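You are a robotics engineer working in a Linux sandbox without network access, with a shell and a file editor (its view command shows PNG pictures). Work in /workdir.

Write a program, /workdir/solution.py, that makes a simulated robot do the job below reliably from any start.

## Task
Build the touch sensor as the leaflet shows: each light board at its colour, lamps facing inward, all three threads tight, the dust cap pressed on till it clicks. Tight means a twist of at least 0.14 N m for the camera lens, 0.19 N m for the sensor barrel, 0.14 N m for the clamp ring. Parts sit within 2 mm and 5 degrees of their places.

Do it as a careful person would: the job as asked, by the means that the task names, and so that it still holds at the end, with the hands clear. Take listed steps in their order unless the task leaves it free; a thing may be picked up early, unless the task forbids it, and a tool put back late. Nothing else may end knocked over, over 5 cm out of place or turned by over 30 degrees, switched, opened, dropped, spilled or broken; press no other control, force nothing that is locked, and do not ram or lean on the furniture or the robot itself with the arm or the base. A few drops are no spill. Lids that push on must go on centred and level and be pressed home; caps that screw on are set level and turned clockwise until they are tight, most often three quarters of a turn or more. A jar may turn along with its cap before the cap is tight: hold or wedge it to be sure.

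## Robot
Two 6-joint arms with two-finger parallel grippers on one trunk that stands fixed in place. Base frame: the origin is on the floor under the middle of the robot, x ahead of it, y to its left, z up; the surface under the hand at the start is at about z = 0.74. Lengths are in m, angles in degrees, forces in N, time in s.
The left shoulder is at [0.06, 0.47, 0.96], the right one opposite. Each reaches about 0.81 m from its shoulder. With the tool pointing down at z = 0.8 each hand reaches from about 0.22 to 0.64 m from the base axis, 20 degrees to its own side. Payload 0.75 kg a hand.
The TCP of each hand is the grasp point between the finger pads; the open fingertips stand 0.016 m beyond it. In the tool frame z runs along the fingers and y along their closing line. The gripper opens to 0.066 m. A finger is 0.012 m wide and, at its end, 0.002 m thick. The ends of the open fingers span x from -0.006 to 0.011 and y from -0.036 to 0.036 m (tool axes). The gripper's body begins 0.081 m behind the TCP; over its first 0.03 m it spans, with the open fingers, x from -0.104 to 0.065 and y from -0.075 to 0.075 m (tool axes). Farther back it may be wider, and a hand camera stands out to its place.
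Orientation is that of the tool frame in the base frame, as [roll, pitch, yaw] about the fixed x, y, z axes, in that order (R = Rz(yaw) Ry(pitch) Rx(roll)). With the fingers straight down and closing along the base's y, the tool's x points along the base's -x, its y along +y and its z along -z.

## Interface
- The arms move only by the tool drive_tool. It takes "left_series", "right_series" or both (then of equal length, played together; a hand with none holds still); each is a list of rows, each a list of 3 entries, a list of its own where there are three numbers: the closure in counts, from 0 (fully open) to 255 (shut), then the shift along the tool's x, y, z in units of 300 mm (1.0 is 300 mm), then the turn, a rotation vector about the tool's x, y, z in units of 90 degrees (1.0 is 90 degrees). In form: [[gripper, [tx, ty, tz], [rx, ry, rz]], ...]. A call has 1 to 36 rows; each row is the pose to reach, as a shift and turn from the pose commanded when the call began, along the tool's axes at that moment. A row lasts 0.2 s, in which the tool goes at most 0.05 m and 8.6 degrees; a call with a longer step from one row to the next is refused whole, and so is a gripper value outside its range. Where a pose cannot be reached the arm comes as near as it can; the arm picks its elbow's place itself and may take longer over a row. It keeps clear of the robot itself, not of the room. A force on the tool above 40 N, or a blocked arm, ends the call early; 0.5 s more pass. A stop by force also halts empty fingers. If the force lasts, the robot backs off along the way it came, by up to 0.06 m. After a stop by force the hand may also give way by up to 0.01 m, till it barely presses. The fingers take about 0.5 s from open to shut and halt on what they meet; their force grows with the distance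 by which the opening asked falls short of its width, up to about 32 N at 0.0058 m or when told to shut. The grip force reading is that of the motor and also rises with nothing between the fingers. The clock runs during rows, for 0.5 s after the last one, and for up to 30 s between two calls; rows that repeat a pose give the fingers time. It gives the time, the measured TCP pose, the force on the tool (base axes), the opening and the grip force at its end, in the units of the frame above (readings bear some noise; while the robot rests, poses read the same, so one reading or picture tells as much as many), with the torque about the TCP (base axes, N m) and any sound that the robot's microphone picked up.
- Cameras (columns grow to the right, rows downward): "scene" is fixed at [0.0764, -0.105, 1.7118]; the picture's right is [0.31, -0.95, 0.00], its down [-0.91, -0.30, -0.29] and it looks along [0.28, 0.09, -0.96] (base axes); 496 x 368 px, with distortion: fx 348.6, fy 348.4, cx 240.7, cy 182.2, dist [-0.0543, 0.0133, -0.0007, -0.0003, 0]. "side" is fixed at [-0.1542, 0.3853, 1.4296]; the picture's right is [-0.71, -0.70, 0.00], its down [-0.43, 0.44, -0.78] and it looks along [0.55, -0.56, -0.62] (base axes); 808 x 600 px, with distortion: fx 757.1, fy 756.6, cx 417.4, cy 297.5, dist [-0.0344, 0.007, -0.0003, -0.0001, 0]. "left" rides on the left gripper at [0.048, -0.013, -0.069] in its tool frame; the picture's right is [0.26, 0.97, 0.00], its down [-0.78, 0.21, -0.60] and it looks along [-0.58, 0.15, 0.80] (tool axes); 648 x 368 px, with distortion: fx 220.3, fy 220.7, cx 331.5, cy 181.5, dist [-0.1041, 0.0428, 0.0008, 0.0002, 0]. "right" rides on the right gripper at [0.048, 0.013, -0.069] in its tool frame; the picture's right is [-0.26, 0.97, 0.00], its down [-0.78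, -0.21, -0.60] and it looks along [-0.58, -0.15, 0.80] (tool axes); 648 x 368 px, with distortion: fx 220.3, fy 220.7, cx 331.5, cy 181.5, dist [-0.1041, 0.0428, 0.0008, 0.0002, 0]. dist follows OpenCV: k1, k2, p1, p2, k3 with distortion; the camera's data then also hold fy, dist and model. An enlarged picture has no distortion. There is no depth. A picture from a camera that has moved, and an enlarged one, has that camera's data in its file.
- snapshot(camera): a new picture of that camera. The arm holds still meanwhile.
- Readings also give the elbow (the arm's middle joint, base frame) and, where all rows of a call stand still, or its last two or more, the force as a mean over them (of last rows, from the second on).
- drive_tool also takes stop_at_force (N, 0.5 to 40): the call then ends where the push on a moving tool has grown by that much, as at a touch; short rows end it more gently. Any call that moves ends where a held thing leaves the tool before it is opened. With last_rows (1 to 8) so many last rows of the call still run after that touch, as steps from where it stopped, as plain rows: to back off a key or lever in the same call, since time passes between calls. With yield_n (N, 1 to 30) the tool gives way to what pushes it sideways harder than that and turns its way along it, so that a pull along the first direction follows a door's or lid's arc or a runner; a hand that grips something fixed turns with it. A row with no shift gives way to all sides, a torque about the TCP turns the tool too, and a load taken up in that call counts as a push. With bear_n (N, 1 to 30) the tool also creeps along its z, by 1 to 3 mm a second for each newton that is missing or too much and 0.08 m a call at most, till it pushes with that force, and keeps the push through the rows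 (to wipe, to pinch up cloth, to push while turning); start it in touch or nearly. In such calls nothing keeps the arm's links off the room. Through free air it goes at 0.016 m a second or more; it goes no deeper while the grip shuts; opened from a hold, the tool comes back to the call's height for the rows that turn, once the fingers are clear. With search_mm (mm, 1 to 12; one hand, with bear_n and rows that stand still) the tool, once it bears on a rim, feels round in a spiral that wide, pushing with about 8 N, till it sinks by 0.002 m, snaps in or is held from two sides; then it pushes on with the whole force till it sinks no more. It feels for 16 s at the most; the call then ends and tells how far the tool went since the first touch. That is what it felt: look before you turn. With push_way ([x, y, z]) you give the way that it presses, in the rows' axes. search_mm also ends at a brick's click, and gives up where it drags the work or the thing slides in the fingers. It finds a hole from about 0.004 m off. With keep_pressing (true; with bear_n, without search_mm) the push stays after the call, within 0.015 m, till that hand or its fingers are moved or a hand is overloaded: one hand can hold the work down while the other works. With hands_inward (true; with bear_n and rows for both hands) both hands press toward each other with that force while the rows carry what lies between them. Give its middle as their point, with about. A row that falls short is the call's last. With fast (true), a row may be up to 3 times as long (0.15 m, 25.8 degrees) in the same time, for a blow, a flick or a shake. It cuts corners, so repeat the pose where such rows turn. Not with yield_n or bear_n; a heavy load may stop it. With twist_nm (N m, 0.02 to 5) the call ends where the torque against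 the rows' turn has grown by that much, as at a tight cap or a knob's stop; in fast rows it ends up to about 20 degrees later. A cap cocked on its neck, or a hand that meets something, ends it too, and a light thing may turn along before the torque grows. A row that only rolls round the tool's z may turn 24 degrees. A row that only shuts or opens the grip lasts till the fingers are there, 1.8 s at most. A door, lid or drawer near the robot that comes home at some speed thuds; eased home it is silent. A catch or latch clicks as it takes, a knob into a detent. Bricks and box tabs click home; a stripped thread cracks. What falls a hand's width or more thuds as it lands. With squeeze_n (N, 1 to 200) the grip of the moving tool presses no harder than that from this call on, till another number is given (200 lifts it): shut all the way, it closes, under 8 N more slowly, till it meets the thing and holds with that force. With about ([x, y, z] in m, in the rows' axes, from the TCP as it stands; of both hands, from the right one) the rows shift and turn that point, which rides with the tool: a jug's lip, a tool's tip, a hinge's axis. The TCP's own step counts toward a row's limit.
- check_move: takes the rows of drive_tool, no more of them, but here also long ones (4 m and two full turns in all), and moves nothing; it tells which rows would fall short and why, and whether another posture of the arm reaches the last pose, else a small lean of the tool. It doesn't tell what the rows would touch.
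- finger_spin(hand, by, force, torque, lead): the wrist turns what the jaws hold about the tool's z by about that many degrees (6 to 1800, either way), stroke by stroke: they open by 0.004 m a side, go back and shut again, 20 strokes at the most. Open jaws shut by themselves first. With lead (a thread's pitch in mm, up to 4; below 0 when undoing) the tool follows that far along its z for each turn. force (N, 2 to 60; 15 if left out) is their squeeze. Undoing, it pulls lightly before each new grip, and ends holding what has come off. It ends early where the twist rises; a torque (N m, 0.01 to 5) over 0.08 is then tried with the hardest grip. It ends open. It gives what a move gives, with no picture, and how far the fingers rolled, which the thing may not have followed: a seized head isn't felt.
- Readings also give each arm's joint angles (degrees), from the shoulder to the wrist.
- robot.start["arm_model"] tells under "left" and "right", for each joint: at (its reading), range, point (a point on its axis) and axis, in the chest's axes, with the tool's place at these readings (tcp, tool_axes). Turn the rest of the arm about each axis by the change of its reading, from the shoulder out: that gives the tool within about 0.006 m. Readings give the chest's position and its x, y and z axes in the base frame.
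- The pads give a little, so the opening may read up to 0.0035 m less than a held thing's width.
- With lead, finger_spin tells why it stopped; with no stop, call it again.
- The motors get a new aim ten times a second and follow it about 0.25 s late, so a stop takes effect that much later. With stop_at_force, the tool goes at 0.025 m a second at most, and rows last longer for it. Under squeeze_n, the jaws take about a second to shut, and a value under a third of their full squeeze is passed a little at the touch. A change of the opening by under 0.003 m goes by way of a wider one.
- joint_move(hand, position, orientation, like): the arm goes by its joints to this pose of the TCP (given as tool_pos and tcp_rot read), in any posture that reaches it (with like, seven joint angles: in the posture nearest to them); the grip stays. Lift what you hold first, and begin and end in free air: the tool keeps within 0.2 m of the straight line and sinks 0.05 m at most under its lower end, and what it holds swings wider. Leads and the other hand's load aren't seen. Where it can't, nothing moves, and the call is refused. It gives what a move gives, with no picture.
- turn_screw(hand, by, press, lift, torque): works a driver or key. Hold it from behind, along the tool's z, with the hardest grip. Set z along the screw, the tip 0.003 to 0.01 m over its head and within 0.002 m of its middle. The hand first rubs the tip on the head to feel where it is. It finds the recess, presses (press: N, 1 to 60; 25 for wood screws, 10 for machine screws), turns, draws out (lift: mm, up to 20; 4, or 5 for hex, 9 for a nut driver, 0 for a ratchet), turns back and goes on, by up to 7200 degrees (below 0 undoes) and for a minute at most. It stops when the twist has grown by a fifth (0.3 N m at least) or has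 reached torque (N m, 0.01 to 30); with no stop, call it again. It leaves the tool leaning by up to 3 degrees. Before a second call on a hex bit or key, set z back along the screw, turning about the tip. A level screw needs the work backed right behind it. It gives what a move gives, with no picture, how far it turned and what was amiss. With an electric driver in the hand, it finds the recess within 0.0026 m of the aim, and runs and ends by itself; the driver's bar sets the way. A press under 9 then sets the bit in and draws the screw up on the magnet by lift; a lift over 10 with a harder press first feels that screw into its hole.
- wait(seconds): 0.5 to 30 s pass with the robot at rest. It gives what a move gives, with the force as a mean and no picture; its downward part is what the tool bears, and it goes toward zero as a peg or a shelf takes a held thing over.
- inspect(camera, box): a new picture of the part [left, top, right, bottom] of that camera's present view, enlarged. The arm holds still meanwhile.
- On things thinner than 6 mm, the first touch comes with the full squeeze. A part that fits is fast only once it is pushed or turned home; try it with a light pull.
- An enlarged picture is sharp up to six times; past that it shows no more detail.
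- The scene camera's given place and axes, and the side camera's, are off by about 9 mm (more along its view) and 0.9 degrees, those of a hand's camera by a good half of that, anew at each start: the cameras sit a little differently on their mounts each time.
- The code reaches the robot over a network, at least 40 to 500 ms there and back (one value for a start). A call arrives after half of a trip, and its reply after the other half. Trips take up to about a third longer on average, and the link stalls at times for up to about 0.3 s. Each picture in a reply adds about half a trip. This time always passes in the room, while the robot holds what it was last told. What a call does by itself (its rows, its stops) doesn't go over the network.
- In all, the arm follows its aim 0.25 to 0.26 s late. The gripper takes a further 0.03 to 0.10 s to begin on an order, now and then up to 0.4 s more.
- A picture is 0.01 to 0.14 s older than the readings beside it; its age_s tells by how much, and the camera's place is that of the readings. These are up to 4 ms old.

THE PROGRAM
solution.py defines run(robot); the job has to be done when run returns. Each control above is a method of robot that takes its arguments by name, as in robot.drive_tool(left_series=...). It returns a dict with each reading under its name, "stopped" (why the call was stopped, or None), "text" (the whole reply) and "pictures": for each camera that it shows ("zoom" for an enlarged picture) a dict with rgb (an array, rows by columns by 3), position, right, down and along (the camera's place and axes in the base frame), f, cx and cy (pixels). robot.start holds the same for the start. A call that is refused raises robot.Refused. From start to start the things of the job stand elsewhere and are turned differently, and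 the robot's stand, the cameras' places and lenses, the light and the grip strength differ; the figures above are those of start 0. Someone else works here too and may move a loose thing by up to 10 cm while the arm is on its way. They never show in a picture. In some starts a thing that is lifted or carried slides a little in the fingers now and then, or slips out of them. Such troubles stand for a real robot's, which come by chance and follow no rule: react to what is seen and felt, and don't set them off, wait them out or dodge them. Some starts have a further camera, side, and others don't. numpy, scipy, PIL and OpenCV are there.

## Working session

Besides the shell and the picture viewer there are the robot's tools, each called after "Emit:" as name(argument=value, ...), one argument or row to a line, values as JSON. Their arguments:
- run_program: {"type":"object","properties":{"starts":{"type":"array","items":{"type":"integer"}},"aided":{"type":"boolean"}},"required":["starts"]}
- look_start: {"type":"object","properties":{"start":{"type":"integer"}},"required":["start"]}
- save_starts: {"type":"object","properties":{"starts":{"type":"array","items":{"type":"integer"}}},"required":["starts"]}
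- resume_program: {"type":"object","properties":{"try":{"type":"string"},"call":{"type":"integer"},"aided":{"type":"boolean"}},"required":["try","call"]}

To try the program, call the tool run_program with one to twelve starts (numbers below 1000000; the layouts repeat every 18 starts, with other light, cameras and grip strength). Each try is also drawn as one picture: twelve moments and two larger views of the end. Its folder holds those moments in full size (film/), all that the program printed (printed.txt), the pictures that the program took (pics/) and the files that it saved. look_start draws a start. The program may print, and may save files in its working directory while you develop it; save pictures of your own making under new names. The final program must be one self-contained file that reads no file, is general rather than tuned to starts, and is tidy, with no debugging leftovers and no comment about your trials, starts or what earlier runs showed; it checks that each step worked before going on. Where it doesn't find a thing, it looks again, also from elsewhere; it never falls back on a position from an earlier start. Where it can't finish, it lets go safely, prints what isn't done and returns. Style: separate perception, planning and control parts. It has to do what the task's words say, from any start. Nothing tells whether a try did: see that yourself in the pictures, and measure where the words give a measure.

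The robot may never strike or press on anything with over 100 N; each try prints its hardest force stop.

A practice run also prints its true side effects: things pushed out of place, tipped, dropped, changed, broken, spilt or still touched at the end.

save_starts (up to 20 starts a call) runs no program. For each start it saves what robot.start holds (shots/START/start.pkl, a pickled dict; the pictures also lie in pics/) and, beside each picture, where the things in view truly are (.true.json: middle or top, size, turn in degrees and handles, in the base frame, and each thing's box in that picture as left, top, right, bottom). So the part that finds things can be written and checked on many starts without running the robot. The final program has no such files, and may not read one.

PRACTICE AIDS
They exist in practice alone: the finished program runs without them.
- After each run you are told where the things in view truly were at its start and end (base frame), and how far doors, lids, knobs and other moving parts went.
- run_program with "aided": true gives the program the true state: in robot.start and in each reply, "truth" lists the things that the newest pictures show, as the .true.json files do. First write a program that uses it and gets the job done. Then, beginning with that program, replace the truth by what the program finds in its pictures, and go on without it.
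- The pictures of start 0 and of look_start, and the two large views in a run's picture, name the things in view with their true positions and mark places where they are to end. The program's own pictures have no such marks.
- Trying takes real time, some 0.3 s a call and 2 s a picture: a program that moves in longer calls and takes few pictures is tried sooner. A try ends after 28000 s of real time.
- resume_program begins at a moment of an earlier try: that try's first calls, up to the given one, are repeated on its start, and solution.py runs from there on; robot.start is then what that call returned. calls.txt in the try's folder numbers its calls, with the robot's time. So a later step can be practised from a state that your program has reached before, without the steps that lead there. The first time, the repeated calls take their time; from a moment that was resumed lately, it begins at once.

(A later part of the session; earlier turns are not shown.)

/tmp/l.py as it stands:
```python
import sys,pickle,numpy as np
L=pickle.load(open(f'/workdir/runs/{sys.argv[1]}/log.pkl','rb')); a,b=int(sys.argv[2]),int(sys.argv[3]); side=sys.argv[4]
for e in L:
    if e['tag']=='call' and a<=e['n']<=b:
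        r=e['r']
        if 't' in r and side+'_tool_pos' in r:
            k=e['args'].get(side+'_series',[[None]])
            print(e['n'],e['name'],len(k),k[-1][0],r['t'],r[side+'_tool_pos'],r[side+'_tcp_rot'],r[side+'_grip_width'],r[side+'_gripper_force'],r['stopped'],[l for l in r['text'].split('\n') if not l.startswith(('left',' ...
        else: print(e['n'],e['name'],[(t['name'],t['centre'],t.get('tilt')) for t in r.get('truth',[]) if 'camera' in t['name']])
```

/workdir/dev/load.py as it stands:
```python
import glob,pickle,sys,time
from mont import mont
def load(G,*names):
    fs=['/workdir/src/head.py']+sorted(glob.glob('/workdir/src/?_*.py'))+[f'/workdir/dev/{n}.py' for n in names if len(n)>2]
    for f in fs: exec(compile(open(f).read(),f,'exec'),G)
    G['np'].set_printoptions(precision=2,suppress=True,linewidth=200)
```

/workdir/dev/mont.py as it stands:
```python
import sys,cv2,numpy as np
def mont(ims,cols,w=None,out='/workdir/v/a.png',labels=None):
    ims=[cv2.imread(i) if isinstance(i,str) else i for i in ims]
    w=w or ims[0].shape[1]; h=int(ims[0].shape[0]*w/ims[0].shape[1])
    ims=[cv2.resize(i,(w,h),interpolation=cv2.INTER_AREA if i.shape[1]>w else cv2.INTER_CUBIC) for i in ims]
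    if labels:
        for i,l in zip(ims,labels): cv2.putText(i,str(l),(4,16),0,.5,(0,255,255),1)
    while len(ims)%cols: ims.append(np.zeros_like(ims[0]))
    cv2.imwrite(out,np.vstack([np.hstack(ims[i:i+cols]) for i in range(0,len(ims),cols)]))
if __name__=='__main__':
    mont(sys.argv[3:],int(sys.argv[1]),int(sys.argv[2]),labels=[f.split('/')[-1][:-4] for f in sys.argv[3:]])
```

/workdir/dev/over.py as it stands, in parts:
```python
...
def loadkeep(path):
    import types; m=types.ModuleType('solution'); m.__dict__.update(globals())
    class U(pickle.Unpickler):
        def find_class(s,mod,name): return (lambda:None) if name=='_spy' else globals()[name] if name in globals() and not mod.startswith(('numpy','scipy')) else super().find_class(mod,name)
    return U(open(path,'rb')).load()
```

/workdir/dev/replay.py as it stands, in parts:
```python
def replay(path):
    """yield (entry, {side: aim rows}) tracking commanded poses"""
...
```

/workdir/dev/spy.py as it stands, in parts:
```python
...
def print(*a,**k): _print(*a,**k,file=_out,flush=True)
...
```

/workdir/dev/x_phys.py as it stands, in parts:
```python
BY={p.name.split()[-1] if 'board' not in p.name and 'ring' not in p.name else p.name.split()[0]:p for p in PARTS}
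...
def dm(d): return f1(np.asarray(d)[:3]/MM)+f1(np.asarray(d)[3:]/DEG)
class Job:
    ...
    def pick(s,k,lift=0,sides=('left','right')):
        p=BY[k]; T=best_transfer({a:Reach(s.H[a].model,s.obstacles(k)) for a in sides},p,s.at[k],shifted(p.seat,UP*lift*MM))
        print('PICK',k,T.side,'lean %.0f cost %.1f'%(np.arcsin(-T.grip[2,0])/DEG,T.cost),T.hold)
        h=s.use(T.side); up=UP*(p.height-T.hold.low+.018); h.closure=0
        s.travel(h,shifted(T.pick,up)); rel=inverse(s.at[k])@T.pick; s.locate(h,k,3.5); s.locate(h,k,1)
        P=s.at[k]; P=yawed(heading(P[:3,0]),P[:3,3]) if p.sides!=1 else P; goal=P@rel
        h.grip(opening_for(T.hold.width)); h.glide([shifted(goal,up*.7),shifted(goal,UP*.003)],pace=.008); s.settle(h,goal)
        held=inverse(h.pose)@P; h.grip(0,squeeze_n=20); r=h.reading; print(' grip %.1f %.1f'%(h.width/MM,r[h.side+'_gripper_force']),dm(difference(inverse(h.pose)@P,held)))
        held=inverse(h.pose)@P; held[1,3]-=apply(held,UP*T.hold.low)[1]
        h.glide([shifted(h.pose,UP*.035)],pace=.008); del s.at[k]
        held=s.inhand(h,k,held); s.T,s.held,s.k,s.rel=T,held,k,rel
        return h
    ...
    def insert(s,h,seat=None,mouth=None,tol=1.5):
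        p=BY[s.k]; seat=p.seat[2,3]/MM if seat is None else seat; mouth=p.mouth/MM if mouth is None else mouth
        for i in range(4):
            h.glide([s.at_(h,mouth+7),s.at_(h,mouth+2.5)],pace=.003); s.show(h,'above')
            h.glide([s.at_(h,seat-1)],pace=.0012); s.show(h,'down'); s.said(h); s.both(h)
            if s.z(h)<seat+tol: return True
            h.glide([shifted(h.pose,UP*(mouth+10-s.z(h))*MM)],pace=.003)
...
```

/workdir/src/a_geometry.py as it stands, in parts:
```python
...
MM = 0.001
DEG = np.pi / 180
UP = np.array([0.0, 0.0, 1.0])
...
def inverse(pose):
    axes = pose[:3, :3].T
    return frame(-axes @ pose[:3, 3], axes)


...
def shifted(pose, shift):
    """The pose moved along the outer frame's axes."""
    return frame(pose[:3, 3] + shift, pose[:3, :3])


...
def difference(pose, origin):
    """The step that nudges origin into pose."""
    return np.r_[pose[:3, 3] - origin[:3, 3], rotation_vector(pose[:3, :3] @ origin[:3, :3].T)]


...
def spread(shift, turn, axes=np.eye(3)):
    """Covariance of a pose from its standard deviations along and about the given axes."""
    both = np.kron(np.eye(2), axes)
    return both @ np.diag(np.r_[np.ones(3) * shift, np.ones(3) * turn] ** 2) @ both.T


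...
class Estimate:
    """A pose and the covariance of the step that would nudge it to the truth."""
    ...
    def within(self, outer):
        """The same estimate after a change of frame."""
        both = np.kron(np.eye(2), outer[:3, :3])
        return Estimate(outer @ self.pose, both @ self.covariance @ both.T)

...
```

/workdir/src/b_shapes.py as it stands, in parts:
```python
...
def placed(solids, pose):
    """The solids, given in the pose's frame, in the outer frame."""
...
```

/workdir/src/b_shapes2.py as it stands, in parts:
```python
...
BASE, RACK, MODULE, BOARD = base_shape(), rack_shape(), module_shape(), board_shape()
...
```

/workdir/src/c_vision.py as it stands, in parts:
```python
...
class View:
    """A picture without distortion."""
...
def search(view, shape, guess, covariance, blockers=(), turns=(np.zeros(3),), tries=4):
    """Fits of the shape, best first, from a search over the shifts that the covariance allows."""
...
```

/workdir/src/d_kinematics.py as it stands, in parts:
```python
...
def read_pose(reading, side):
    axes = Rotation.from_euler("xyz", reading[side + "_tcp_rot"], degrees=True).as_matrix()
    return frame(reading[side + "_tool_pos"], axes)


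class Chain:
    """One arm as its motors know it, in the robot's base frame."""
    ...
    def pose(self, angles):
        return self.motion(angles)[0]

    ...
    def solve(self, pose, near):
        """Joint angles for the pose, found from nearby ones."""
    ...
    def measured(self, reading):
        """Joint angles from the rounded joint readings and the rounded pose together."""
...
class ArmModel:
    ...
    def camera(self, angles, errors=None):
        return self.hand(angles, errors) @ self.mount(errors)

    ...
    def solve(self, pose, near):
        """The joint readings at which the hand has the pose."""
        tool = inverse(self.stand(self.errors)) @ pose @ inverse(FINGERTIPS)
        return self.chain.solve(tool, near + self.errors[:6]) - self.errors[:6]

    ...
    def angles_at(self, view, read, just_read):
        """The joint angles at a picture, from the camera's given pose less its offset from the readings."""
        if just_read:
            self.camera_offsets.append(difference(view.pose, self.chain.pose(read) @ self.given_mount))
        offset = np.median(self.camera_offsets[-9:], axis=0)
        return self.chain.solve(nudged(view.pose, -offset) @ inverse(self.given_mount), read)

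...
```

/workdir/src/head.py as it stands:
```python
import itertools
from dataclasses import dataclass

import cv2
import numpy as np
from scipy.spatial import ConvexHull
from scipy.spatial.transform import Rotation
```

```bash
cd /workdir; sed -n '/KEEP cal/,$p' runs/029_start9/out.txt | grep -v -E "travel|locate" | sed 's/ lag \[[^]]*\]//' | cut -c1-200; echo; sed -n '/KEEP cal/,$p' runs/029_start11/out.txt | grep -v -E "travel" | sed 's/ press.*//; s/ sd .*//' | cut -c1-200
```

```text
KEEP cal call 24
PICK barrel left lean 0 cost 0.0 Hold(azimuth=0, width=0.057, low=0.018000000000000002)
 settle 1 [-1.1  0.   0.3][-0.  -0.1 -0.1]
 grip 56.1 19.6 [-0.4 -0.2 -0.9][ 0.  -0.1  0. ]
 inhand barrel 0.78 225 [ 0.1 -0.   0.1][ 0.  -0.1 -0. ] sd [0.7 0.6 0.5][ 1.1  0.9 15.1] w 56.1
 inhand barrel 0.80 224 [0. 0. 0.][-0.1  0.1 -0. ] sd [0.7 0.6 0.5][1.  0.9 9.2] w 56.1
   both 0.80 0.94 slip [ 0. -0.  0.][-0. -0. -0.] flex [-0.1  0.1  0.4][-0.  -0.1 -0. ] part [-1.2  1.  55.5][ 0.1 -0.1  0.1]
  feel 40 t 73 [-1.9  1.7 37.8][0.3 0.2 0.1] press [-0.1 -0.  -0.2] F [-4.8  3.5  3.7] w 56.1
  feel 30 t 77 [ 0.6 -0.4 29.7][0.1 0.  0.2] press [ 0.3 -0.5  0. ] F [-14.   12.6   2.1] w 56.1
  feel 25 t 79 [-0.1 -0.2 24.3][-0.1  0.1  0. ] press [0. 0. 0.] F [ 3.8 -4.1  5.2] w 56.1
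  feel 22 t 81 [-0.6  0.4 20.5][-0.1  0.1  0. ] press [0.3 0.3 0. ] F [-1.3  1.   4.2] w 56.1
  feel 19 t 83 [-0.3  0.1 19.2][0.2 0.2 0. ] press [ 1.1 -1.1  0. ] F [-1.8  1.8  8.1] w 56.1
  feel 16 t 85 [-0.1  0.2 18.9][0.3 0.1 0. ] press [ 0.1 -0.1 -2.2] F [ 0.7  0.9 11.3] w 56.1
  feel 13 t 87 [ 0.2  0.  18.3][ 0.2  0.  -0.1] press [-0.4 -0.1 -4.6] F [ 1.1 -1.  13.3] w 56.1
   both 0.84 0.87 slip [-0.1 -0.   0.4][-0.1 -0.1 -0. ] flex [-0.3 -0.2  0.1][ 0.  -0.1 -0. ] part [-0.2 -0.  18.9][ 0.1 -0.1 -0.2]
truth [-1.  0.] [19. 61.] yaw -163.0 tilt 0
KEEP on call 46
span -150 140
  0 150 t 100 yaw -150.1 [-0.6 -0.5 15.6] T [ 0.08 -0.12  0.03] F [ 11.5 -13.3  -8.9] w 55.9  
   seen 0.83 0.79 [ 0.2 -0.1 18.6][-0.1 -0.2 -0.1] truth [18. 60.] 54.0 0
  1 440 t 135 yaw -150.0 [-0.7 -0.3 16.7] T [0.46 0.27 0.06] F [ 15.3 -17.    0.3] w 55.9  
  2 729 t 171 yaw -149.9 [-1.1 -0.5 16.4] T [0.27 0.06 0.  ] F [ 12.1 -13.8   0.7] w 55.9  
   seen 0.83 0.83 [ 0.1 -0.1 17.2][-0.2 -0.1  0. ] truth [17. 59.] -171.0 0
  3 1019 t 203 yaw -150.0 [-0.6 -0.3 16.2] T [0.31 0.09 0.02] F [ 11.6 -13.6  -0.4] w 56.1  
  4 1215 t 236 yaw -55.3 [-0.6  0.7 11.6] T [ 0.08  0.22 -0.09] F [ 2.1 -2.9 -0.8] w 56.6 stopped in row 3 (left hand): the torque grew by the amount asked; the commanded pose is now the measured one 
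   seen 0.84 0.81 [ 0.1 -0.1 16.4][-0.1 -0.2  0. ] truth [16. 58.] -156.0 0
KEEP tight call 84
squeeze 8 7.8 truth [-1.  0.] [16. 58.] yaw -156.0 tilt 0
  probe t 254 yaw 139.1 [ 3.3 -4.5 24.7] T [-0.17 -0.29  0.08] F [-17.6  15.6   1.9] w 56.1  
  probe t 256 yaw 137.6 [ 3.  -4.3 24.4] T [-0.22  0.04  0.21] F [ 3.6 -5.1  4.7] w 56.1  
  probe t 257 yaw 135.7 [ 2.5 -3.5 23.3] T [0.16 0.29 0.17] F [ 11.4 -12.7   4.8] w 55.9  
  probe t 258 yaw 134.4 [ 2.5 -3.7 24.1] T [-0.15 -0.29  0.21] F [-18.9  16.6   0.1] w 55.9  
  probe t 260 yaw 133.2 [ 2.3 -3.5 23.2] T [0.17 0.32 0.3 ] F [ 9.9 -9.8  5.2] w 55.9  
  wait t 271 yaw 132.9 [ 2.3 -3.4 23. ] T [0.13 0.21 0.16] F [ 4.7 -6.6  3.8] w 55.9  
truth [-1.  0.] [16. 58.] yaw -156.0 tilt 0
squeeze 14 13.2 truth [-1.  0.] [16. 58.] yaw -156.0 tilt 0
  probe t 274 yaw 132.1 [ 2.  -3.3 23.2] T [-0.07 -0.38  0.34] F [-20.4  17.   -1.1] w 55.9  
  probe t 276 yaw 131.4 [ 2.3 -3.7 23. ] T [0.3  0.32 0.34] F [ 3.1 -6.3  5.2] w 55.9  
  probe t 277 yaw 130.3 [ 3.  -4.3 21.4] T [0.17 0.45 0.29] F [ 12.  -12.7   6.3] w 55.9  
  probe t 279 yaw 129.6 [ 2.6 -4.1 21.4] T [-0.42 -0.27  0.4 ] F [-4.6  4.1  0.9] w 55.9  
  probe t 280 yaw 129.0 [ 2.6 -4.  21.4] T [0.26 0.2  0.42] F [  8.  -10.    3.8] w 55.9  
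  wait t 291 yaw 128.8 [ 2.5 -4.  21.3] T [0.22 0.08 0.34] F [ 3.5 -7.5  2.5] w 55.9  
truth [-1.  0.] [16. 58.] yaw -157.0 tilt 0
squeeze 22 19.3 truth [-1.  0.] [16. 58.] yaw -157.0 tilt 0
  probe t 294 yaw 128.2 [ 2.5 -4.  21.3] T [-0.3  -0.2   0.43] F [-4.6  1.3  2.7] w 55.7  
  probe t 296 yaw 127.7 [ 2.4 -3.9 21.4] T [-0.34 -0.44  0.4 ] F [-8.9  6.6  0.3] w 55.7  
  probe t 297 yaw 127.2 [ 2.3 -4.  21.4] T [-0.33 -0.28  0.4 ] F [-0.8 -2.1  0. ] w 55.7  
  probe t 299 yaw 126.7 [ 2.3 -3.9 21.4] T [-0.32 -0.41  0.35] F [-9.2  6.9 -0.3] w 55.7  
  probe t 300 yaw 126.2 [ 2.3 -4.  21.3] T [0.24 0.32 0.43] F [ 11.8 -14.1   3.1] w 55.7  
  wait t 311 yaw 126.1 [ 2.3 -4.  21.4] T [-0.32 -0.43  0.44] F [-2.7  0.2 -0.2] w 55.9  
truth [-1.  0.] [16. 58.] yaw -160.0 tilt 0
squeeze 200 32.5 truth [-1.  0.] [16. 58.] yaw -160.0 tilt 0
  probe t 315 yaw 125.6 [ 2.2 -4.  21.4] T [-0.37 -0.41  0.4 ] F [-9.9  5.6 -0.5] w 55.4  
  probe t 316 yaw 125.0 [ 2.2 -4.  21.4] T [0.28 0.24 0.41] F [  7.2 -11.2   4.3] w 55.4  
  probe t 317 yaw 124.3 [ 2.2 -4.1 21.4] T [0.31 0.24 0.42] F [  7.4 -10.9   3.3] w 55.4  
  probe t 319 yaw 123.8 [ 2.2 -4.1 21.3] T [-0.26 -0.26  0.4 ] F [ 2.5 -5.7  3.4] w 55.4  
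  probe t 320 yaw 123.3 [ 1.9 -4.1 21.6] T [-0.36 -0.48  0.39] F [-8.5  6.5  0.2] w 55.4  
  wait t 331 yaw 123.2 [ 2.  -4.1 21.5] T [-0.29 -0.36  0.47] F [-3.9  1.6  2.5] w 55.4  
truth [-1.  0.] [16. 58.] yaw -162.0 tilt 0

KEEP cal call 47
PICK red left lean 10 cost 0.2 Hold(azimuth=0.0, width=0.016, low=0.018000000000000002)
 locate red 0.90 86 [ 0.3 -0.2  0.7][ 0.2 -0.1  0.2] at [-105.7  101.8    6.7][ 0.2 -0.1  0.2]
 locate red 0.93 86 [-0.   0.2 -0. ][-0.  -0.2 -0. ] at [-105.7  102.     6.7][ 0.2 -0.3  0.1]
 settle 1 [-1.6  1.6 -1.5][0.4 0.4 0.1]
 grip 15.2 19.7 [ 0.3  0.7 -0. ][-0.1  0.2  0. ]
 inhand red 0.83 88 [-0.4 -0.5 -0.2][ 0.8 -1.9  0.2]
 inhand red 0.82 87 [ 0.1  0.  -0.1][-0.1 -0.   0.1]
   both 0.85 0.85 slip [-0. -0.  0.][ 0.1  0.  -0. ] flex [-0.3  0.   0.2][-0.1 -0.1 -0. ] part [-1.7  1.3 32.7][0.2 0.1 0. ]
  feel 22 t 128 [-0.3  0.4 21.4][-0.1 -0.1  0. ]
  feel 18 t 130 [ 0.5 -0.9 18.6][-0.   0.1  0.1]
  feel 15 t 132 [ 0.9 -1.2 18.3][-0.2 -0.2 -0. ]
   both 0.89 0.81 slip [-0.7  0.3  0. ][0.7 1.5 0. ] flex [-0.5  0.1  0.3][-0.1 -0.  -0. ] part [-0.2 -0.7 18.8][ 0.4  1.3 -0. ]
truth [17. -0.] [18. 47.] yaw -90.0 tilt 2
 release at [ 0.4 -0.7  2.4][0.5 1.3 0. ]
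 opened [-1.   0.7 -2.1][ 0.8  1.6 -0. ]
truth [15. -0.] [18. 47.] yaw -90.0 tilt 4
KEEP red call 72
PICK green left lean 5 cost 0.0 Hold(azimuth=3.141592653589793, width=0.016, low=0.018000000000000002)
 locate green 0.89 56 [1.  0.2 0.8][-0.1  0.1  0.1] at [-105.   198.2    6.8][-0.1  0.1  0.1]
 locate green 0.95 56 [0.2 0.  0.4][ 0.2 -0.  -0.1] at [-104.8  198.2    7.2][ 0.1  0.1 -0. ]
 settle 1 [-1.3  1.4 -1.1][0.1 0.2 0. ]
 grip 15.0 18.9 [-0.2 -0.8 -0.2][ 0.1 -0.   0. ]
 inhand green 0.90 54 [-0.5  0.3 -0.1][-1.2 -1.6 -0.2]
 inhand green 0.89 55 [ 0.2 -0.  -0. ][ 0.1  0.1 -0. ]
   both 0.86 0.86 slip [-0.   0.1  0. ][ 0.1 -0.2  0.2] flex [-0.4  0.2  0.3][ 0.  -0.1  0. ] part [-0.1  1.4 33.9][0.4 0.2 0.2]
  feel 22 t 171 [ 0.6 -1.  21.5][-0.1 -0.4  0.2]
  feel 18 t 173 [ 0.7 -0.7 18.6][-0.  -0.2  0.2]
  feel 15 t 175 [ 1.  -1.3 18.1][-0.4 -0.3  0.1]
   both 0.74 0.84 slip [-0.   0.4  0.1][1.6 1.  0.9] flex [-0.2  0.1  0.5][ 0.  -0.   0.1] part [ 0.4 -0.9 18.6][1.2 0.7 1.1]
truth [-9. 14.] [18. 47.] yaw 30.0 tilt 5
 release at [ 0.6 -1.   2.2][1.2 0.8 1. ]
 opened [-0.6  1.3 -2.4][1.6 1.1 1.1]
truth [-9. 14.] [18. 47.] yaw 30.0 tilt 5
KEEP green call 96
PICK blue left lean 10 cost 0.0 Hold(azimuth=1.5707963267948966, width=0.003, low=0.021)
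 locate blue 0.90 73 [0.8 0.  0.2][ 0.6  0.  -0.1] at [-105.2  150.     6.2][ 0.6  0.  -0.1]
 locate blue 0.90 73 [-0.1  0.1  0.1][ 0.2  0.  -0.1] at [-105.3  150.1    6.3][ 0.9  0.1 -0.1]
 settle 1 [-1.2  1.5  0.1][ 0.3  0.2 -0.1]
 grip 3.5 20.1 [-0.1  0.4 -0.3][-0.1 -0.1  0.1]
 inhand blue 0.94 56 [-0.7 -1.   0.4][ 0.6 -0.5 -0.2]
 inhand blue 0.94 56 [ 0.1 -0.1  0.1][0.4 0.1 0. ]
   both 0.95 0.82 slip [-0. -0. -0.][-0.  0.  0.] flex [-0.2 -0.2  0.4][-0.1 -0.1 -0. ] part [-1.   1.2 34.3][-0.   0.5 -0.1]
  feel 22 t 212 [ 0.7 -0.8 23.2][-0.2 -0.1  0. ]
  feel 18 t 214 [ 0.3  0.7 18.3][-0.3  0.1  0.1]
  feel 15 t 216 [ 0.4  0.6 18.2][ 0.1 -0.2  0.1]
   both 0.90 0.81 slip [ 0.  -0.2 -0. ][-0.4  0.1 -0.1] flex [-0.1  0.   0.1][-0.1  0.  -0. ] part [ 0.1  0.2 18.3][-0.4 -0.1 -0. ]
truth [ -9. -14.] [18. 47.] yaw 150.0 tilt 1
 release at [0.3 0.2 2.2][-0.4 -0.2 -0. ]
 opened [ 0.  -0.9  1.8][-0.7 -0.   0.1]
truth [-10. -14.] [18. 47.] yaw 150.0 tilt 0
KEEP blue call 119
```

```bash
cd /workdir; cat dev/lags.py; cat dev/replay.py; python3 dev/lags.py 029_start9 72 96 | cut -c1-200; grep probe runs/029_start9/out.txt | sed 's/.* T /T /; s/F \[[^]]*\]//' | tail -8
```

```text
import sys; sys.path.insert(0,'/workdir/dev')
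from load import *; load(globals(),'replay')
s0,E=replay(sys.argv[1]+'/log.pkl'); a,b=int(sys.argv[2]),int(sys.argv[3]); KS=np.array([3,2.4,3,.75,1.6,.75])
Ks={h:Chain(s0,h) for h in('left','right')}; prev=None
for e in E:
    if e['tag']!='call' or not a<=e['n']<=b: continue
    h=next((h for h in Ks if h+'_series' in e['args'] or e['args'].get('hand')==h),None)
    if h is None: continue
    K=Ks[h]; q=K.measured(e['r']); o=K.solve(e['aim'][h],q); t=torques(K,e['r'])
    if prev is not None: print(e['n'],len(e['rows'].get(h,[])),'%.1f'%(e['r']['t']-prev[2]),'do',(o-prev[1])[:5]/DEG,'lag',(q-o)[:5]/DEG,'c',((q-o)/DEG-t/KS)[:5],'tq',t[:5].round(1))
    prev=q,o,e['r']['t']
def replay(path):
    """yield (entry, {side: aim rows}) tracking commanded poses"""
    L=pickle.load(open(path,'rb')); s0=L[0]['r']; aim={h:read_pose(s0,h) for h in('left','right')}; out=[]
    for e in L[1:]:
        if e['tag']=='call':
            a=e['args']; e['rows']={}
            if e['name']=='joint_move': aim[a['hand']]=frame(a['position'],Rotation.from_euler('xyz',a['orientation'],degrees=True).as_matrix())
            if e['name']=='drive_tool':
                for h in aim:
                    if h+'_series' in a:
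                        e['rows'][h]=[aim[h]@frame(np.array(r[1])*.3,rotation(np.array(r[2])*90*DEG)) for r in a[h+'_series']]; aim[h]=e['rows'][h][-1]
                        if e['r']['stopped']: aim[h]=read_pose(e['r'],h)
            e['aim']=dict(aim)
        out.append(e)
    return s0,out
def torques(K,r):
    h=K.side; T,J=K.motion(K.measured(r)); w=np.r_[r.get(h+'_mean force',r[h+'_wrist_force']),r[h+'_ft_torque']]
    return J.T@np.r_[w[:3],w[3:]+np.cross(-.2*T[:3,2],w[:3])]
T [-0.33 -0.28  0.4 ]  lag [ 0.3 -0.4 -0.3  0.3 -0.4  2.7] w 55.7  
T [-0.32 -0.41  0.35]  lag [ 0.3 -0.4 -0.2  0.4 -0.4  2.7] w 55.7  
T [0.24 0.32 0.43]  lag [ 0.3 -0.4 -0.2  0.3 -0.5  2.7] w 55.7  
T [-0.37 -0.41  0.4 ]  lag [ 0.3 -0.4 -0.3  0.3 -0.4  2.8] w 55.4  
T [0.28 0.24 0.41]  lag [ 0.3 -0.4 -0.3  0.3 -0.4  2.6] w 55.4  
T [0.31 0.24 0.42]  lag [ 0.3 -0.4 -0.2  0.3 -0.5  2.5] w 55.4  
T [-0.26 -0.26  0.4 ]  lag [ 0.3 -0.4 -0.2  0.3 -0.5  2.7] w 55.4  
T [-0.36 -0.48  0.39]  lag [ 0.3 -0.5 -0.2  0.4 -0.5  2.7] w 55.4  Traceback (most recent call last):
  File "/workdir/dev/lags.py", line 3, in <module>
    s0,E=replay(sys.argv[1]+'/log.pkl'); a,b=int(sys.argv[2]),int(sys.argv[3]); KS=np.array([3,2.4,3,.75,1.6,.75])
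         ~~~~~~^^^^^^^^^^^^^^^^^^^^^^^^
  File "/workdir/dev/replay.py", line 3, in replay
    L=pickle.load(open(path,'rb')); s0=L[0]['r']; aim={h:read_pose(s0,h) for h in('left','right')}; out=[]
                  ~~~~^^^^^^^^^^^
FileNotFoundError: [Errno 2] No such file or directory: '029_start9/log.pkl'
```

```bash
cd /workdir; sed -i 's/\[:5\]//g' dev/lags.py; python3 dev/lags.py runs/029_start9 62 90 | cut -c1-220; python3 /tmp/l.py 029_start9 72 84 left | cut -c1-150
```

```text
63 23 5.3 do [  -0.2    -1.37    1.86    0.5    -1.29 -100.57] lag [0.11 2.74 0.16 0.1  0.27 0.28] c [-0.12  2.58  0.94  0.28  0.12  0.29] tq [ 0.7  0.4 -2.3 -0.1  0.2 -0. ]
64 1 1.2 do [ 0.  0. -0. -0.  0.  0.] lag [0.07 2.69 0.19 0.09 0.18 0.26] c [-0.05  0.99  0.29  0.1  -0.03  0.25] tq [ 0.4  4.1 -0.3 -0.   0.3  0. ]
65 36 8.0 do [ -0.6    0.37  -1.54   0.15   1.66 189.23] lag [ 0.15  2.71  0.27 -0.12 -0.11 -0.24] c [ 0.3   0.82  0.41 -0.24 -0.01 -0.26] tq [-0.5  4.5 -0.4  0.1 -0.2  0. ]
66 23 5.4 do [  0.51  -0.92   1.76   0.02  -1.21 100.69] lag [-0.1   2.89 -0.1   0.    0.   -0.31] c [ 0.04  1.2   0.41 -0.05 -0.2  -0.34] tq [-0.4  4.1 -1.5  0.   0.3  0. ]
67 2 1.3 do [-0.06  0.09  0.57 -0.   -0.66 -0.04] lag [-0.04  2.73 -0.01  0.01  0.09 -0.26] c [ 0.06  1.02  0.5  -0.02 -0.13 -0.29] tq [-0.3  4.1 -1.5  0.   0.3  0. ]
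69 1 2.4 do [-0.  0. -0.  0.  0. -0.] lag [-0.04  2.66  0.08 -0.12  0.1  -0.18] c [-0.03  1.6   0.28 -0.12  0.34 -0.2 ] tq [-0.   2.5 -0.6  0.  -0.4  0. ]
70 36 8.1 do [   0.35    1.87   -2.64   -0.67    1.45 -189.27] lag [-0.12  2.33 -0.03  0.09  0.35  0.59] c [-0.01  1.79  0.8  -0.12  0.12  0.46] tq [-0.3  1.3 -2.5  0.2  0.4  0.1]
71 23 5.4 do [  -0.2    -1.37    1.86    0.5    -1.29 -100.59] lag [0.07 2.74 0.1  0.09 0.29 0.09] c [-0.2   2.33  0.74  0.26  0.11  0.08] tq [ 0.8  1.  -1.9 -0.1  0.3  0. ]
72 1 1.1 do [ 0.  0. -0. -0.  0.  0.] lag [0.03 2.7  0.14 0.08 0.2  0.03] c [-0.11  1.01  0.23  0.15 -0.03  0.02] tq [ 0.4  4.  -0.3 -0.1  0.4  0. ]
73 36 8.1 do [ -0.6    0.37  -1.54   0.15   1.66 189.19] lag [ 0.16  2.78  0.37 -0.12 -0.26 -0.  ] c [ 0.12  0.91  0.66 -0.14 -0.36  0.05] tq [ 0.1  4.5 -0.9  0.   0.2 -0. ]
74 23 5.4 do [  0.51  -0.92   1.76   0.02  -1.21 100.75] lag [-0.14  2.77  0.05  0.09  0.1  -0.08] c [-0.24  1.12  0.11 -0.04  0.29 -0.08] tq [ 0.3  4.  -0.2  0.1 -0.3 -0. ]
75 3 1.4 do [-0.06  0.26  0.33 -0.   -0.59 -0.04] lag [-0.06  2.45 -0.21  0.05  0.46 -0.02] c [-0.03  1.23  0.15 -0.06  0.23 -0.02] tq [-0.1  3.  -1.1  0.1  0.4  0. ]
76 1 1.7 do [-0. -0.  0.  0. -0.  0.] lag [-0.05  2.44  0.28 -0.1  -0.04  0.08] c [ 0.05  1.47  0.82 -0.19 -0.28  0.06] tq [-0.3  2.3 -1.6  0.1  0.4  0. ]
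77 36 14.1 do [   0.34    1.74   -2.4    -0.67    1.34 -189.18] lag [-0.13  2.81 -0.    0.05  0.01  0.83] c [ 0.13  1.37  0.43  0.09 -0.04  0.67] tq [-0.8  3.5 -1.3 -0.   0.1  0.1]
78 23 1.3 do [-0.13  2.76 -0.01 -0.01  0.22 -5.68] lag [-0.    0.   -0.    0.    0.    0.02] c [-0.14 -0.3   0.   -0.07 -0.13  0.14] tq [ 0.4  0.7 -0.   0.   0.2 -0.1]
79 1 1.1 do [-0. -0.  0.  0. -0. -0.] lag [-0.    0.01 -0.03 -0.    0.    0.62] c [-0.01  0.06 -0.15  0.09  0.06  0.72] tq [ 0.  -0.1  0.4 -0.1 -0.1 -0.1]
80 36 8.1 do [ -0.19  -4.69   2.04   0.73  -0.99 189.13] lag [-0.05  1.67 -0.26 -0.15  0.09  0.71] c [ 0.23 -0.06 -0.07 -0.29  0.    0.68] tq [-0.9  4.1 -0.6  0.1  0.1  0. ]
81 4 1.5 do [ 0.03 -0.03  0.05 -0.05 -0.04  5.76] lag [-0.04  1.61 -0.23 -0.17  0.01  0.74] c [ 0.    0.08 -0.01 -0.27 -0.21  0.75] tq [-0.1  3.7 -0.6  0.1  0.4 -0. ]
82 9 2.6 do [-0.06  0.61  2.25 -0.04 -2.87  0.03] lag [ 0.03  0.92 -0.48 -0.14  0.09  0.91] c [ 0.09  0.1   0.07 -0.24 -0.14  0.9 ] tq [-0.2  2.  -1.6  0.1  0.4  0. ]
84 1 2.5 do [ 0.  0. -0. -0.  0.  0.] lag [-0.02  0.88 -0.39 -0.03  0.06  0.71] c [-0.06  0.28 -0.05  0.25 -0.1   0.77] tq [ 0.1  1.4 -1.  -0.2  0.3 -0. ]
85 1 1.0 do [ 0.  0. -0. -0.  0.  0.] lag [-0.02  0.87 -0.39 -0.03  0.07  0.71] c [-0.08  0.61  0.04  0.18 -0.14  0.73] tq [ 0.2  0.6 -1.3 -0.2  0.3 -0. ]
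87 3 1.8 do [-0.31  2.53 -3.15 -0.    2.92 -2.66] lag [ 0.24 -0.76  0.67  0.16 -0.35  1.57] c [ 0.06  0.15 -0.03  0.21 -0.15  1.45] tq [ 0.5 -2.2  2.1 -0.  -0.3  0.1]
88 3 1.4 do [-0.03  0.01  0.95 -0.1   0.01 -1.66] lag [ 0.26 -0.72 -0.31  0.27 -0.29  1.72] c [ 0.13  0.28  0.42 -0.07 -0.21  1.43] tq [ 0.4 -2.4 -2.2  0.3 -0.1  0.2]
89 3 1.4 do [-0.01  0.01 -0.01  0.    0.01 -1.5 ] lag [ 0.31 -0.75 -0.04  0.06 -0.44  1.45] c [ 0.17 -0.06  1.01 -0.14 -0.65  1.23] tq [ 0.4 -1.6 -3.1  0.2  0.3  0.2]
90 3 1.4 do [ 0.01  0.01 -0.98  0.15  0.02 -1.92] lag [ 0.26 -0.69  0.66  0.07 -0.13  1.95] c [ 0.09 -0.17 -0.28  0.07  0.07  1.67] tq [ 0.5 -1.2  2.8  0.  -0.3  0.2]
72 drive_tool 1 0 203.7 [0.4454, 0.0974, 0.7877] [179.9, -1.8, 13.4] 0.066 0.0 None [] {}
73 drive_tool 36 0 211.8 [0.4501, 0.0994, 0.7897] [-179.9, 1.8, -156.9] 0.066 0.1 None [] {}
74 drive_tool 23 0 217.2 [0.4462, 0.0993, 0.7914] [-178.4, -0.7, -56.4] 0.066 0.1 None [] {}
75 drive_tool 3 0 218.6 [0.4466, 0.0988, 0.7916] [-178.4, -0.9, -56.4] 0.066 0.1 None [] {}
76 drive_tool 1 255 220.3 [0.4461, 0.0998, 0.7894] [-178.2, -0.9, -56.4] 0.0564 7.3 None [] {}
77 drive_tool 36 255 234.4 [0.4486, 0.0962, 0.7824] [177.9, -0.2, 114.7] 0.0564 7.6 None [] {}
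78 drive_tool 23 255 235.7 [0.4483, 0.0967, 0.7829] [178.0, -0.6, 108.2] 0.0566 8.3 stopped in row 3 (left hand): the torque grew by the amount asked;
79 drive_tool 1 0 236.8 [0.4484, 0.0966, 0.7829] [178.0, -0.6, 108.8] 0.066 0.0 None [] {}
80 drive_tool 36 0 244.9 [0.4499, 0.0958, 0.8027] [-177.8, -1.8, -61.5] 0.066 0.0 None [] {}
81 drive_tool 4 0 246.4 [0.4499, 0.0955, 0.8032] [-177.9, -2.2, -55.8] 0.066 0.0 None [] {}
82 drive_tool 9 0 249.0 [0.4487, 0.0964, 0.7945] [-177.8, -3.0, -55.7] 0.066 0.0 None [] {}
83 inspect [('camera module', [0.402, 0.3, 0.751], 0), ('camera lens', [0.378, 0.101, 0.746], 0)]
84 drive_tool 1 255 251.5 [0.4486, 0.0967, 0.7944] [-177.9, -3.0, -55.8] 0.0564 7.3 None [] {}
```

```bash
cd /workdir; cat > dev/t5.py <<'E'
import sys; sys.path.insert(0,'/workdir/dev')
from load import *; load(globals(),'replay')
s0,E=replay('/workdir/runs/'+sys.argv[1]+'/log.pkl'); a,b=int(sys.argv[2]),int(sys.argv[3]); h=sys.argv[4]; K=Chain(s0,h); out=[]; prev=None
for e in E:
    if e['tag']!='call' or not a<=e['n']<=b or h+'_tool_pos' not in e['r']: continue
    r=e['r']; q=K.measured(r); o=K.solve(e['aim'][h],q); T=read_pose(r,h)
    if prev is not None: out.append('%d:d%.0f g%.0f l%.2f t%.2f'%(e['n'],(q-prev)[5]/DEG,r[h+'_gripper_force'],(q-o)[5]/DEG,np.dot(r[h+'_ft_torque'],T[:3,2])))
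    prev=q
print(' | '.join(o for o in out if len(sys.argv)>5 or ' g0 ' not in o))
E
python3 dev/t5.py 029_start8 86 234 right; python3 dev/t5.py 029_start9 44 120 left
```

```text
87:d121 g13 l-0.36 t-0.01 | 92:d-0 g12 l-0.13 t-0.08 | 93:d134 g12 l-0.56 t-0.05 | 97:d-0 g12 l0.24 t0.03 | 98:d135 g12 l-0.07 t0.01 | 103:d-1 g12 l-0.35 t-0.00 | 104:d135 g12 l-0.26 t0.03 | 108:d-0 g12 l-0.02 t0.04 | 109:d135 g12 l-0.34 t0.01 | 114:d-0 g12 l0.06 t0.01 | 115:d135 g13 l-0.25 t-0.03 | 119:d-0 g11 l0.02 t0.08 | 120:d135 g12 l-0.49 t-0.09 | 125:d0 g12 l0.32 t-0.01 | 126:d134 g12 l-0.31 t0.01 | 130:d-0 g13 l0.25 t0.03 | 131:d135 g12 l-0.03 t0.00 | 136:d-0 g13 l0.02 t0.01 | 137:d135 g12 l-0.09 t-0.01 | 141:d-0 g12 l-0.19 t-0.04 | 142:d135 g13 l-0.42 t-0.12 | 147:d-0 g12 l0.03 t0.02 | 148:d135 g13 l-0.56 t-0.09 | 152:d-0 g12 l0.04 t0.04 | 153:d135 g12 l-0.26 t-0.08 | 158:d-1 g12 l-0.01 t-0.04 | 159:d135 g12 l-0.57 t-0.09 | 163:d-1 g12 l-0.33 t-0.02 | 164:d135 g12 l-0.86 t-0.04 | 169:d-1 g12 l-0.08 t-0.10 | 170:d135 g11 l-0.43 t-0.13 | 174:d-1 g12 l-0.11 t-0.00 | 175:d135 g12 l-0.39 t-0.04 | 180:d-1 g12 l0.12 t0.05 | 181:d135 g13 l-0.49 t-0.05 | 185:d-0 g12 l0.03 t0.03 | 186:d135 g12 l-0.73 t-0.06 | 191:d-0 g12 l0.03 t0.00 | 192:d135 g12 l-0.51 t-0.16 | 196:d-1 g12 l0.27 t0.01 | 197:d135 g12 l-0.41 t-0.11 | 202:d-0 g12 l0.05 t0.02 | 203:d135 g12 l-0.47 t-0.08 | 207:d-0 g12 l-0.39 t-0.03 | 208:d0 g12 l-0.39 t-0.10 | 210:d2 g11 l-0.69 t-0.09 | 211:d2 g12 l-0.66 t-0.04 | 212:d3 g13 l-0.25 t-0.02 | 213:d3 g13 l-0.39 t-0.05 | 214:d3 g13 l-0.63 t-0.06 | 215:d0 g12 l-0.58 t-0.07 | 217:d0 g18 l-0.19 t-0.05 | 219:d3 g19 l-0.68 t-0.09 | 220:d3 g19 l-0.79 t-0.07 | 221:d4 g19 l-0.10 t-0.04 | 222:d3 g19 l-0.97 t-0.12 | 223:d4 g19 l-0.69 t-0.07 | 224:d0 g19 l-0.31 t-0.04 | 226:d0 g32 l-0.03 t-0.02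 | 228:d4 g32 l-1.05 t-0.10 | 229:d5 g32 l-0.89 t-0.12 | 230:d5 g32 l-0.37 t-0.07 | 231:d5 g31 l-0.70 t-0.10 | 232:d5 g32 l-0.55 t-0.12 | 233:d0 g32 l-0.36 t-0.07
47:d-0 g8 l-0.07 t0.05 | 48:d-149 g6 l0.21 t-0.03 | 54:d-0 g6 l-0.00 t-0.01 | 55:d-189 g6 l0.47 t-0.08 | 56:d-101 g6 l0.19 t-0.04 | 61:d0 g7 l-0.22 t0.01 | 62:d-189 g6 l0.52 t-0.09 | 63:d-101 g7 l0.28 t0.01 | 69:d0 g8 l-0.18 t-0.01 | 70:d-188 g7 l0.59 t-0.10 | 71:d-101 g8 l0.09 t-0.01 | 76:d0 g7 l0.08 t-0.01 | 77:d-188 g8 l0.83 t-0.12 | 78:d-6 g8 l0.02 t0.10 | 84:d-0 g7 l0.71 t0.05 | 85:d-0 g8 l0.71 t0.02 | 87:d-2 g7 l1.57 t-0.08 | 88:d-2 g7 l1.72 t-0.22 | 89:d-2 g6 l1.45 t-0.16 | 90:d-1 g6 l1.95 t-0.21 | 91:d-1 g6 l2.00 t-0.29 | 92:d-0 g6 l1.71 t-0.16 | 94:d-0 g13 l1.67 t-0.21 | 96:d-1 g13 l2.44 t-0.34 | 97:d-1 g13 l2.34 t-0.33 | 98:d-1 g13 l2.14 t-0.29 | 99:d-1 g13 l2.47 t-0.41 | 100:d-1 g13 l2.57 t-0.41 | 101:d-0 g13 l2.38 t-0.33 | 103:d-0 g19 l2.38 t-0.46 | 105:d-1 g19 l2.61 t-0.44 | 106:d-1 g19 l2.69 t-0.41 | 107:d-0 g20 l2.70 t-0.41 | 108:d-1 g19 l2.69 t-0.36 | 109:d-0 g20 l2.69 t-0.42 | 110:d-0 g20 l2.59 t-0.45 | 112:d-0 g32 l2.54 t-0.40 | 114:d-0 g33 l2.76 t-0.41 | 115:d-1 g32 l2.61 t-0.40 | 116:d-1 g32 l2.51 t-0.41 | 117:d-1 g32 l2.71 t-0.41 | 118:d-0 g33 l2.71 t-0.40 | 119:d-0 g33 l2.61 t-0.48
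```

```bash
cd /workdir; cat > dev/pics.py <<'E'
import sys,pickle,cv2,numpy as np
sys.path.insert(0,'/workdir/dev')
from mont import mont
L=pickle.load(open(f'/workdir/runs/{sys.argv[1]}/log.pkl','rb')); P={e['n']:list(e['pics'].values())[0] for e in L if e['tag']=='call' and e['pics']}
if len(sys.argv)==2: print(list(P)); sys.exit()
ns=list(map(int,sys.argv[4:])); mont([(255*(P[n]['rgb'][...,::-1]/255.)**.75).astype(np.uint8) for n in ns],int(sys.argv[2]),int(sys.argv[3]),labels=ns)
E
python3 dev/pics.py 029_start11; python3 dev/pics.py 029_start11 2 640 67 72 91 96 114 119
```

```text
[5, 7, 9, 11, 13, 15, 17, 19, 21, 23, 28, 30, 32, 34, 36, 38, 40, 42, 44, 46, 51, 52, 58, 61, 62, 67, 68, 72, 75, 76, 82, 85, 86, 91, 92, 96, 98, 99, 105, 108, 109, 114, 115, 119]
```

View /workdir/v/a.png

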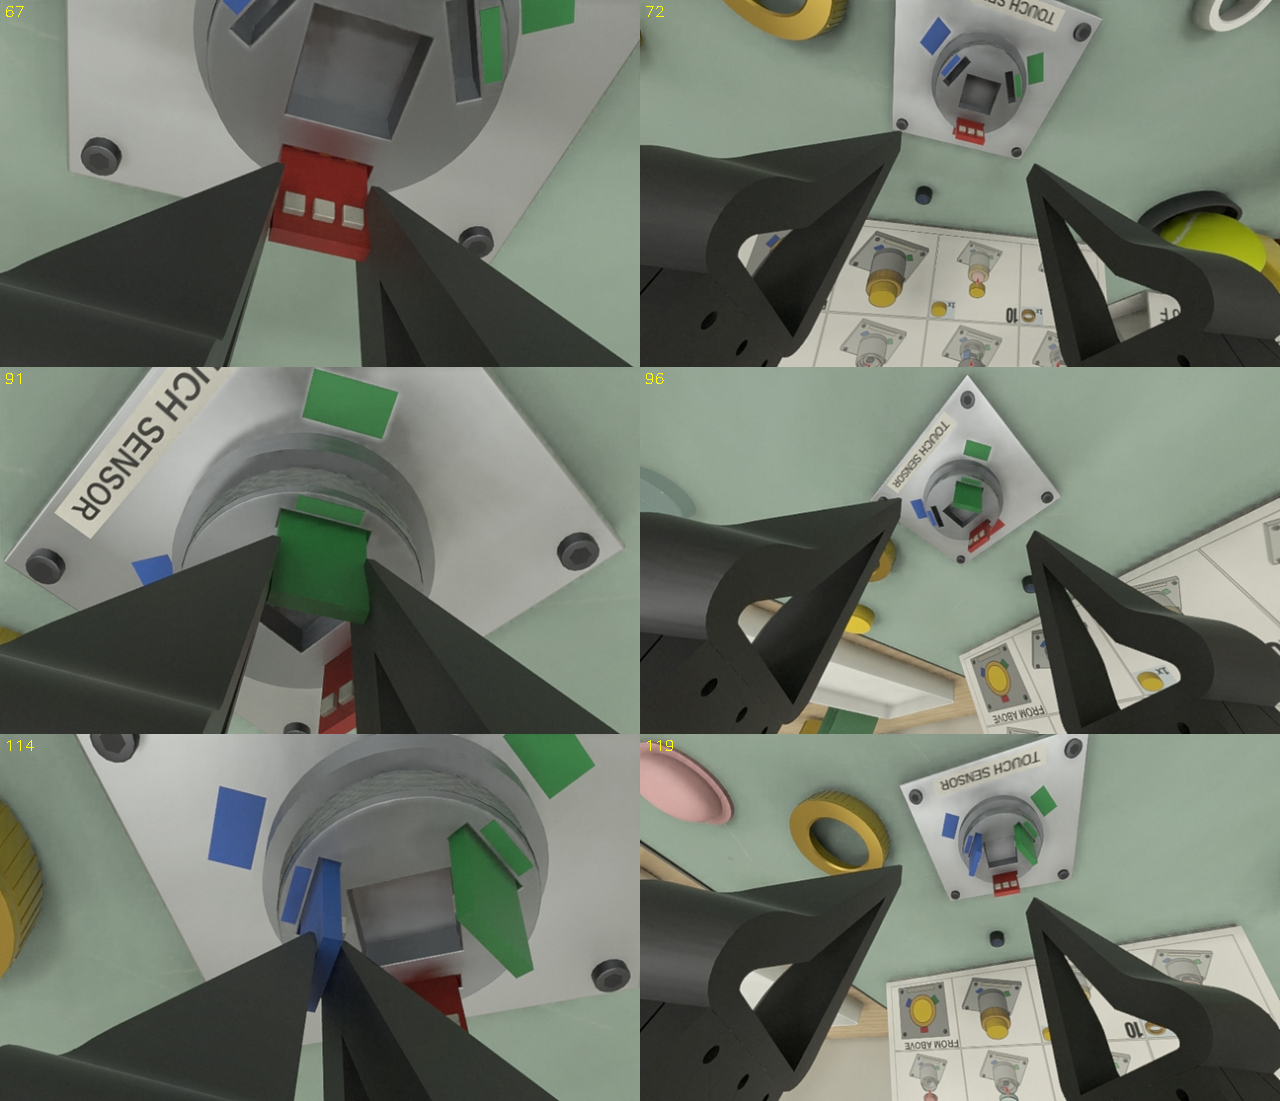

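```bash
cd /workdir; cat > /tmp/b.py <<'E'
import sys; sys.path.insert(0,'/workdir/dev')
from load import *
import load as LD
load(globals(),'spy','x_cal','x_phys'); print=_print
LD.__dict__.update({k:v for k,v in globals().items() if not k.startswith('__')})
n,st,tr,J=LD.loadkeep('/workdir/runs/029_start11/keep_blue.pkl')
L=pickle.load(open('/workdir/runs/029_start11/log.pkl','rb')); h=J.H['left']
for e in L:
    if e['tag']=='call' and e['n'] in(67,68,72,85,86,91,92,96,108,109,114,115,119):
        v=View(e['pics']['zoom']); q=h.model.angles_at(v,h.angles,False); C=h.model.camera(q)
        b=search(v,BASE,inverse(C),spread(1*MM,.4*DEG))[0]
        for k in('red','green','blue'):
            t=[t for t in e['r']['truth'] if t['name']==BY[k].name]
            if not t or t[0]['foot_top_z'][0]<.755 or t[0]['foot_top_z'][0]>.76: continue
            seat=shifted(BY[k].seat,UP*2.3*MM); est=Estimate(seat,spread(.5*MM,np.array([2,4,2])*DEG,seat[:3,:3])).within(b.pose)
            fs=search(v,BOARD,est.pose,est.covariance,placed(BASE.solids,b.pose),turns=[(b.pose@seat)[:3,1]*a*DEG for a in(-4,0,4)]); f=fs[0]
            print(e['n'],k,'%.2f %d'%(f.support,f.count),dm(difference(inverse(seat)@inverse(b.pose)@f.pose,np.eye(4))),t[0]['tilt'],np.array(t[0]['centre'])*1000,t[0]['size'])
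print(t)
E
cd /tmp && python3 /tmp/b.py
```

```text
Traceback (most recent call last):
  File "/tmp/b.py", line 6, in <module>
    n,st,tr,J=LD.loadkeep('/workdir/runs/029_start11/keep_blue.pkl')
              ^^^^^^^^^^^
AttributeError: module 'load' has no attribute 'loadkeep'
```

```bash
cd /workdir; cat dev/over.py | head -5; sed -i 's/^load(globals(),.spy.,.x_cal.,.x_phys.)/load(globals(),"spy","x_cal","x_phys","over")/; s/LD.loadkeep/loadkeep/' /tmp/b.py; cd /tmp; python3 /tmp/b.py
```

```text
def draw(v,items,scale=1):
    im=np.ascontiguousarray(v.rgb[...,::-1].clip(0,255).astype(np.uint8)); im=(255*(im/255.)**.7).astype(np.uint8); im=cv2.resize(im,None,fx=scale,fy=scale,interpolation=cv2.INTER_CUBIC)
    for shape,pose,bl,col in items:
        for p in v.pixels(apply(pose,shape.seen_edges(pose,bl)[:,:3])): cv2.circle(im,tuple(int(round(x*16)) for x in (p+.5)*scale-.5),20,col,-1,cv2.LINE_AA,4)
    return im
67 red 0.76 87 [-0.  -0.4 -0. ][0.7 1.9 0.2] 2 [466.  50. 772.] [0.016, 0.004, 0.029]
68 red 0.77 87 [-0.  -0.1 -0. ][1.4 2.  0.7] 2 [466.  50. 772.] [0.016, 0.004, 0.029]
72 red 0.84 86 [-0.1 -0.3 -0. ][ 0.5 -3.6  0.8] 4 [464.  50. 772.] [0.016, 0.004, 0.029]
85 red 0.51 72 [-0.1 -0.1  0.1][ 0.2 -3.6 -0.3] 4 [464.  50. 772.] [0.016, 0.004, 0.029]
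86 red 0.59 87 [-0.2 -0.1  0.1][ 0.2 -3.6 -0.1] 4 [464.  50. 772.] [0.016, 0.004, 0.029]
91 red 0.42 76 [-0.3 -0.3 -0.2][ 1.3 -3.   2.9] 4 [464.  50. 772.] [0.016, 0.004, 0.029]
91 green 0.70 58 [0.  0.3 0.1][ 0.4 -3.9  0.6] 5 [440.  64. 772.] [0.016, 0.004, 0.029]
92 red 0.53 87 [-0.2 -0.1 -0.2][ 1.1 -3.2  1.3] 4 [464.  50. 772.] [0.016, 0.004, 0.029]
92 green 0.81 59 [-0.1  0.2  0.3][-0.4 -3.4  1.3] 5 [440.  64. 772.] [0.016, 0.004, 0.029]
96 red 0.88 87 [-0.1 -0.  -0. ][ 0.4 -3.6 -0.2] 4 [464.  50. 772.] [0.016, 0.004, 0.029]
96 green 0.91 58 [-0.   0.3  0.2][-0.4 -3.7  0.9] 5 [440.  64. 772.] [0.016, 0.004, 0.029]
108 red 0.55 87 [-0.4 -0.4 -0.2][-0.1 -2.7  0.8] 4 [464.  50. 772.] [0.016, 0.004, 0.029]
108 green 0.76 63 [ 0.2  0.1 -0.2][-0.  -5.1  0.1] 5 [440.  64. 772.] [0.016, 0.004, 0.029]
109 red 0.58 87 [-0.3 -0.4 -0.2][-0.  -2.9  1.1] 4 [464.  50. 772.] [0.016, 0.004, 0.029]
109 green 0.75 65 [ 0.2  0.  -0.1][-1.  -4.8  0.3] 5 [440.  64. 772.] [0.016, 0.004, 0.029]
114 red 0.23 87 [-0.1 -0.3 -0.2][-0.  -3.1  1.7] 4 [464.  50. 772.] [0.016, 0.004, 0.029]
114 green 0.77 59 [ 0.2  0.1 -0.2][-0.8 -4.9  0.3] 5 [440.  64. 772.] [0.016, 0.004, 0.029]
114 blue 0.62 70 [-0.  -0.2 -0.2][-0.2 -0.8 -0.4] 1 [439.  36. 773.] [0.016, 0.004, 0.029]
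115 red 0.26 87 [-0.1 -0.2 -0.2][ 0.4 -4.3  0.5] 4 [464.  50. 772.] [0.016, 0.004, 0.029]
115 green 0.71 60 [ 0.1  0.1 -0.1][-1.1 -4.6  0.3] 5 [440.  64. 772.] [0.016, 0.004, 0.029]
115 blue 0.62 70 [-0.1 -0.1 -0.2][-0.3 -1.   1.6] 1 [440.  36. 773.] [0.016, 0.004, 0.029]
119 red 0.94 88 [-0.2  0.  -0. ][ 0.9 -3.7  0.6] 4 [464.  50. 772.] [0.016, 0.004, 0.029]
119 green 0.83 65 [ 0.1  0.  -0. ][-1.1 -4.3  0.1] 5 [440.  64. 772.] [0.016, 0.004, 0.029]
119 blue 0.85 71 [-0.2 -0.2 -0.2][ 0.7  0.7 -0.3] 0 [439.  36. 772.] [0.016, 0.004, 0.029]
[{'name': 'blue light board', 'centre': [0.439, 0.036, 0.772], 'size': [0.016, 0.004, 0.029], 'yaw': 150.0, 'tilt': 0, 'foot_top_z': [0.758, 0.787]}]
```

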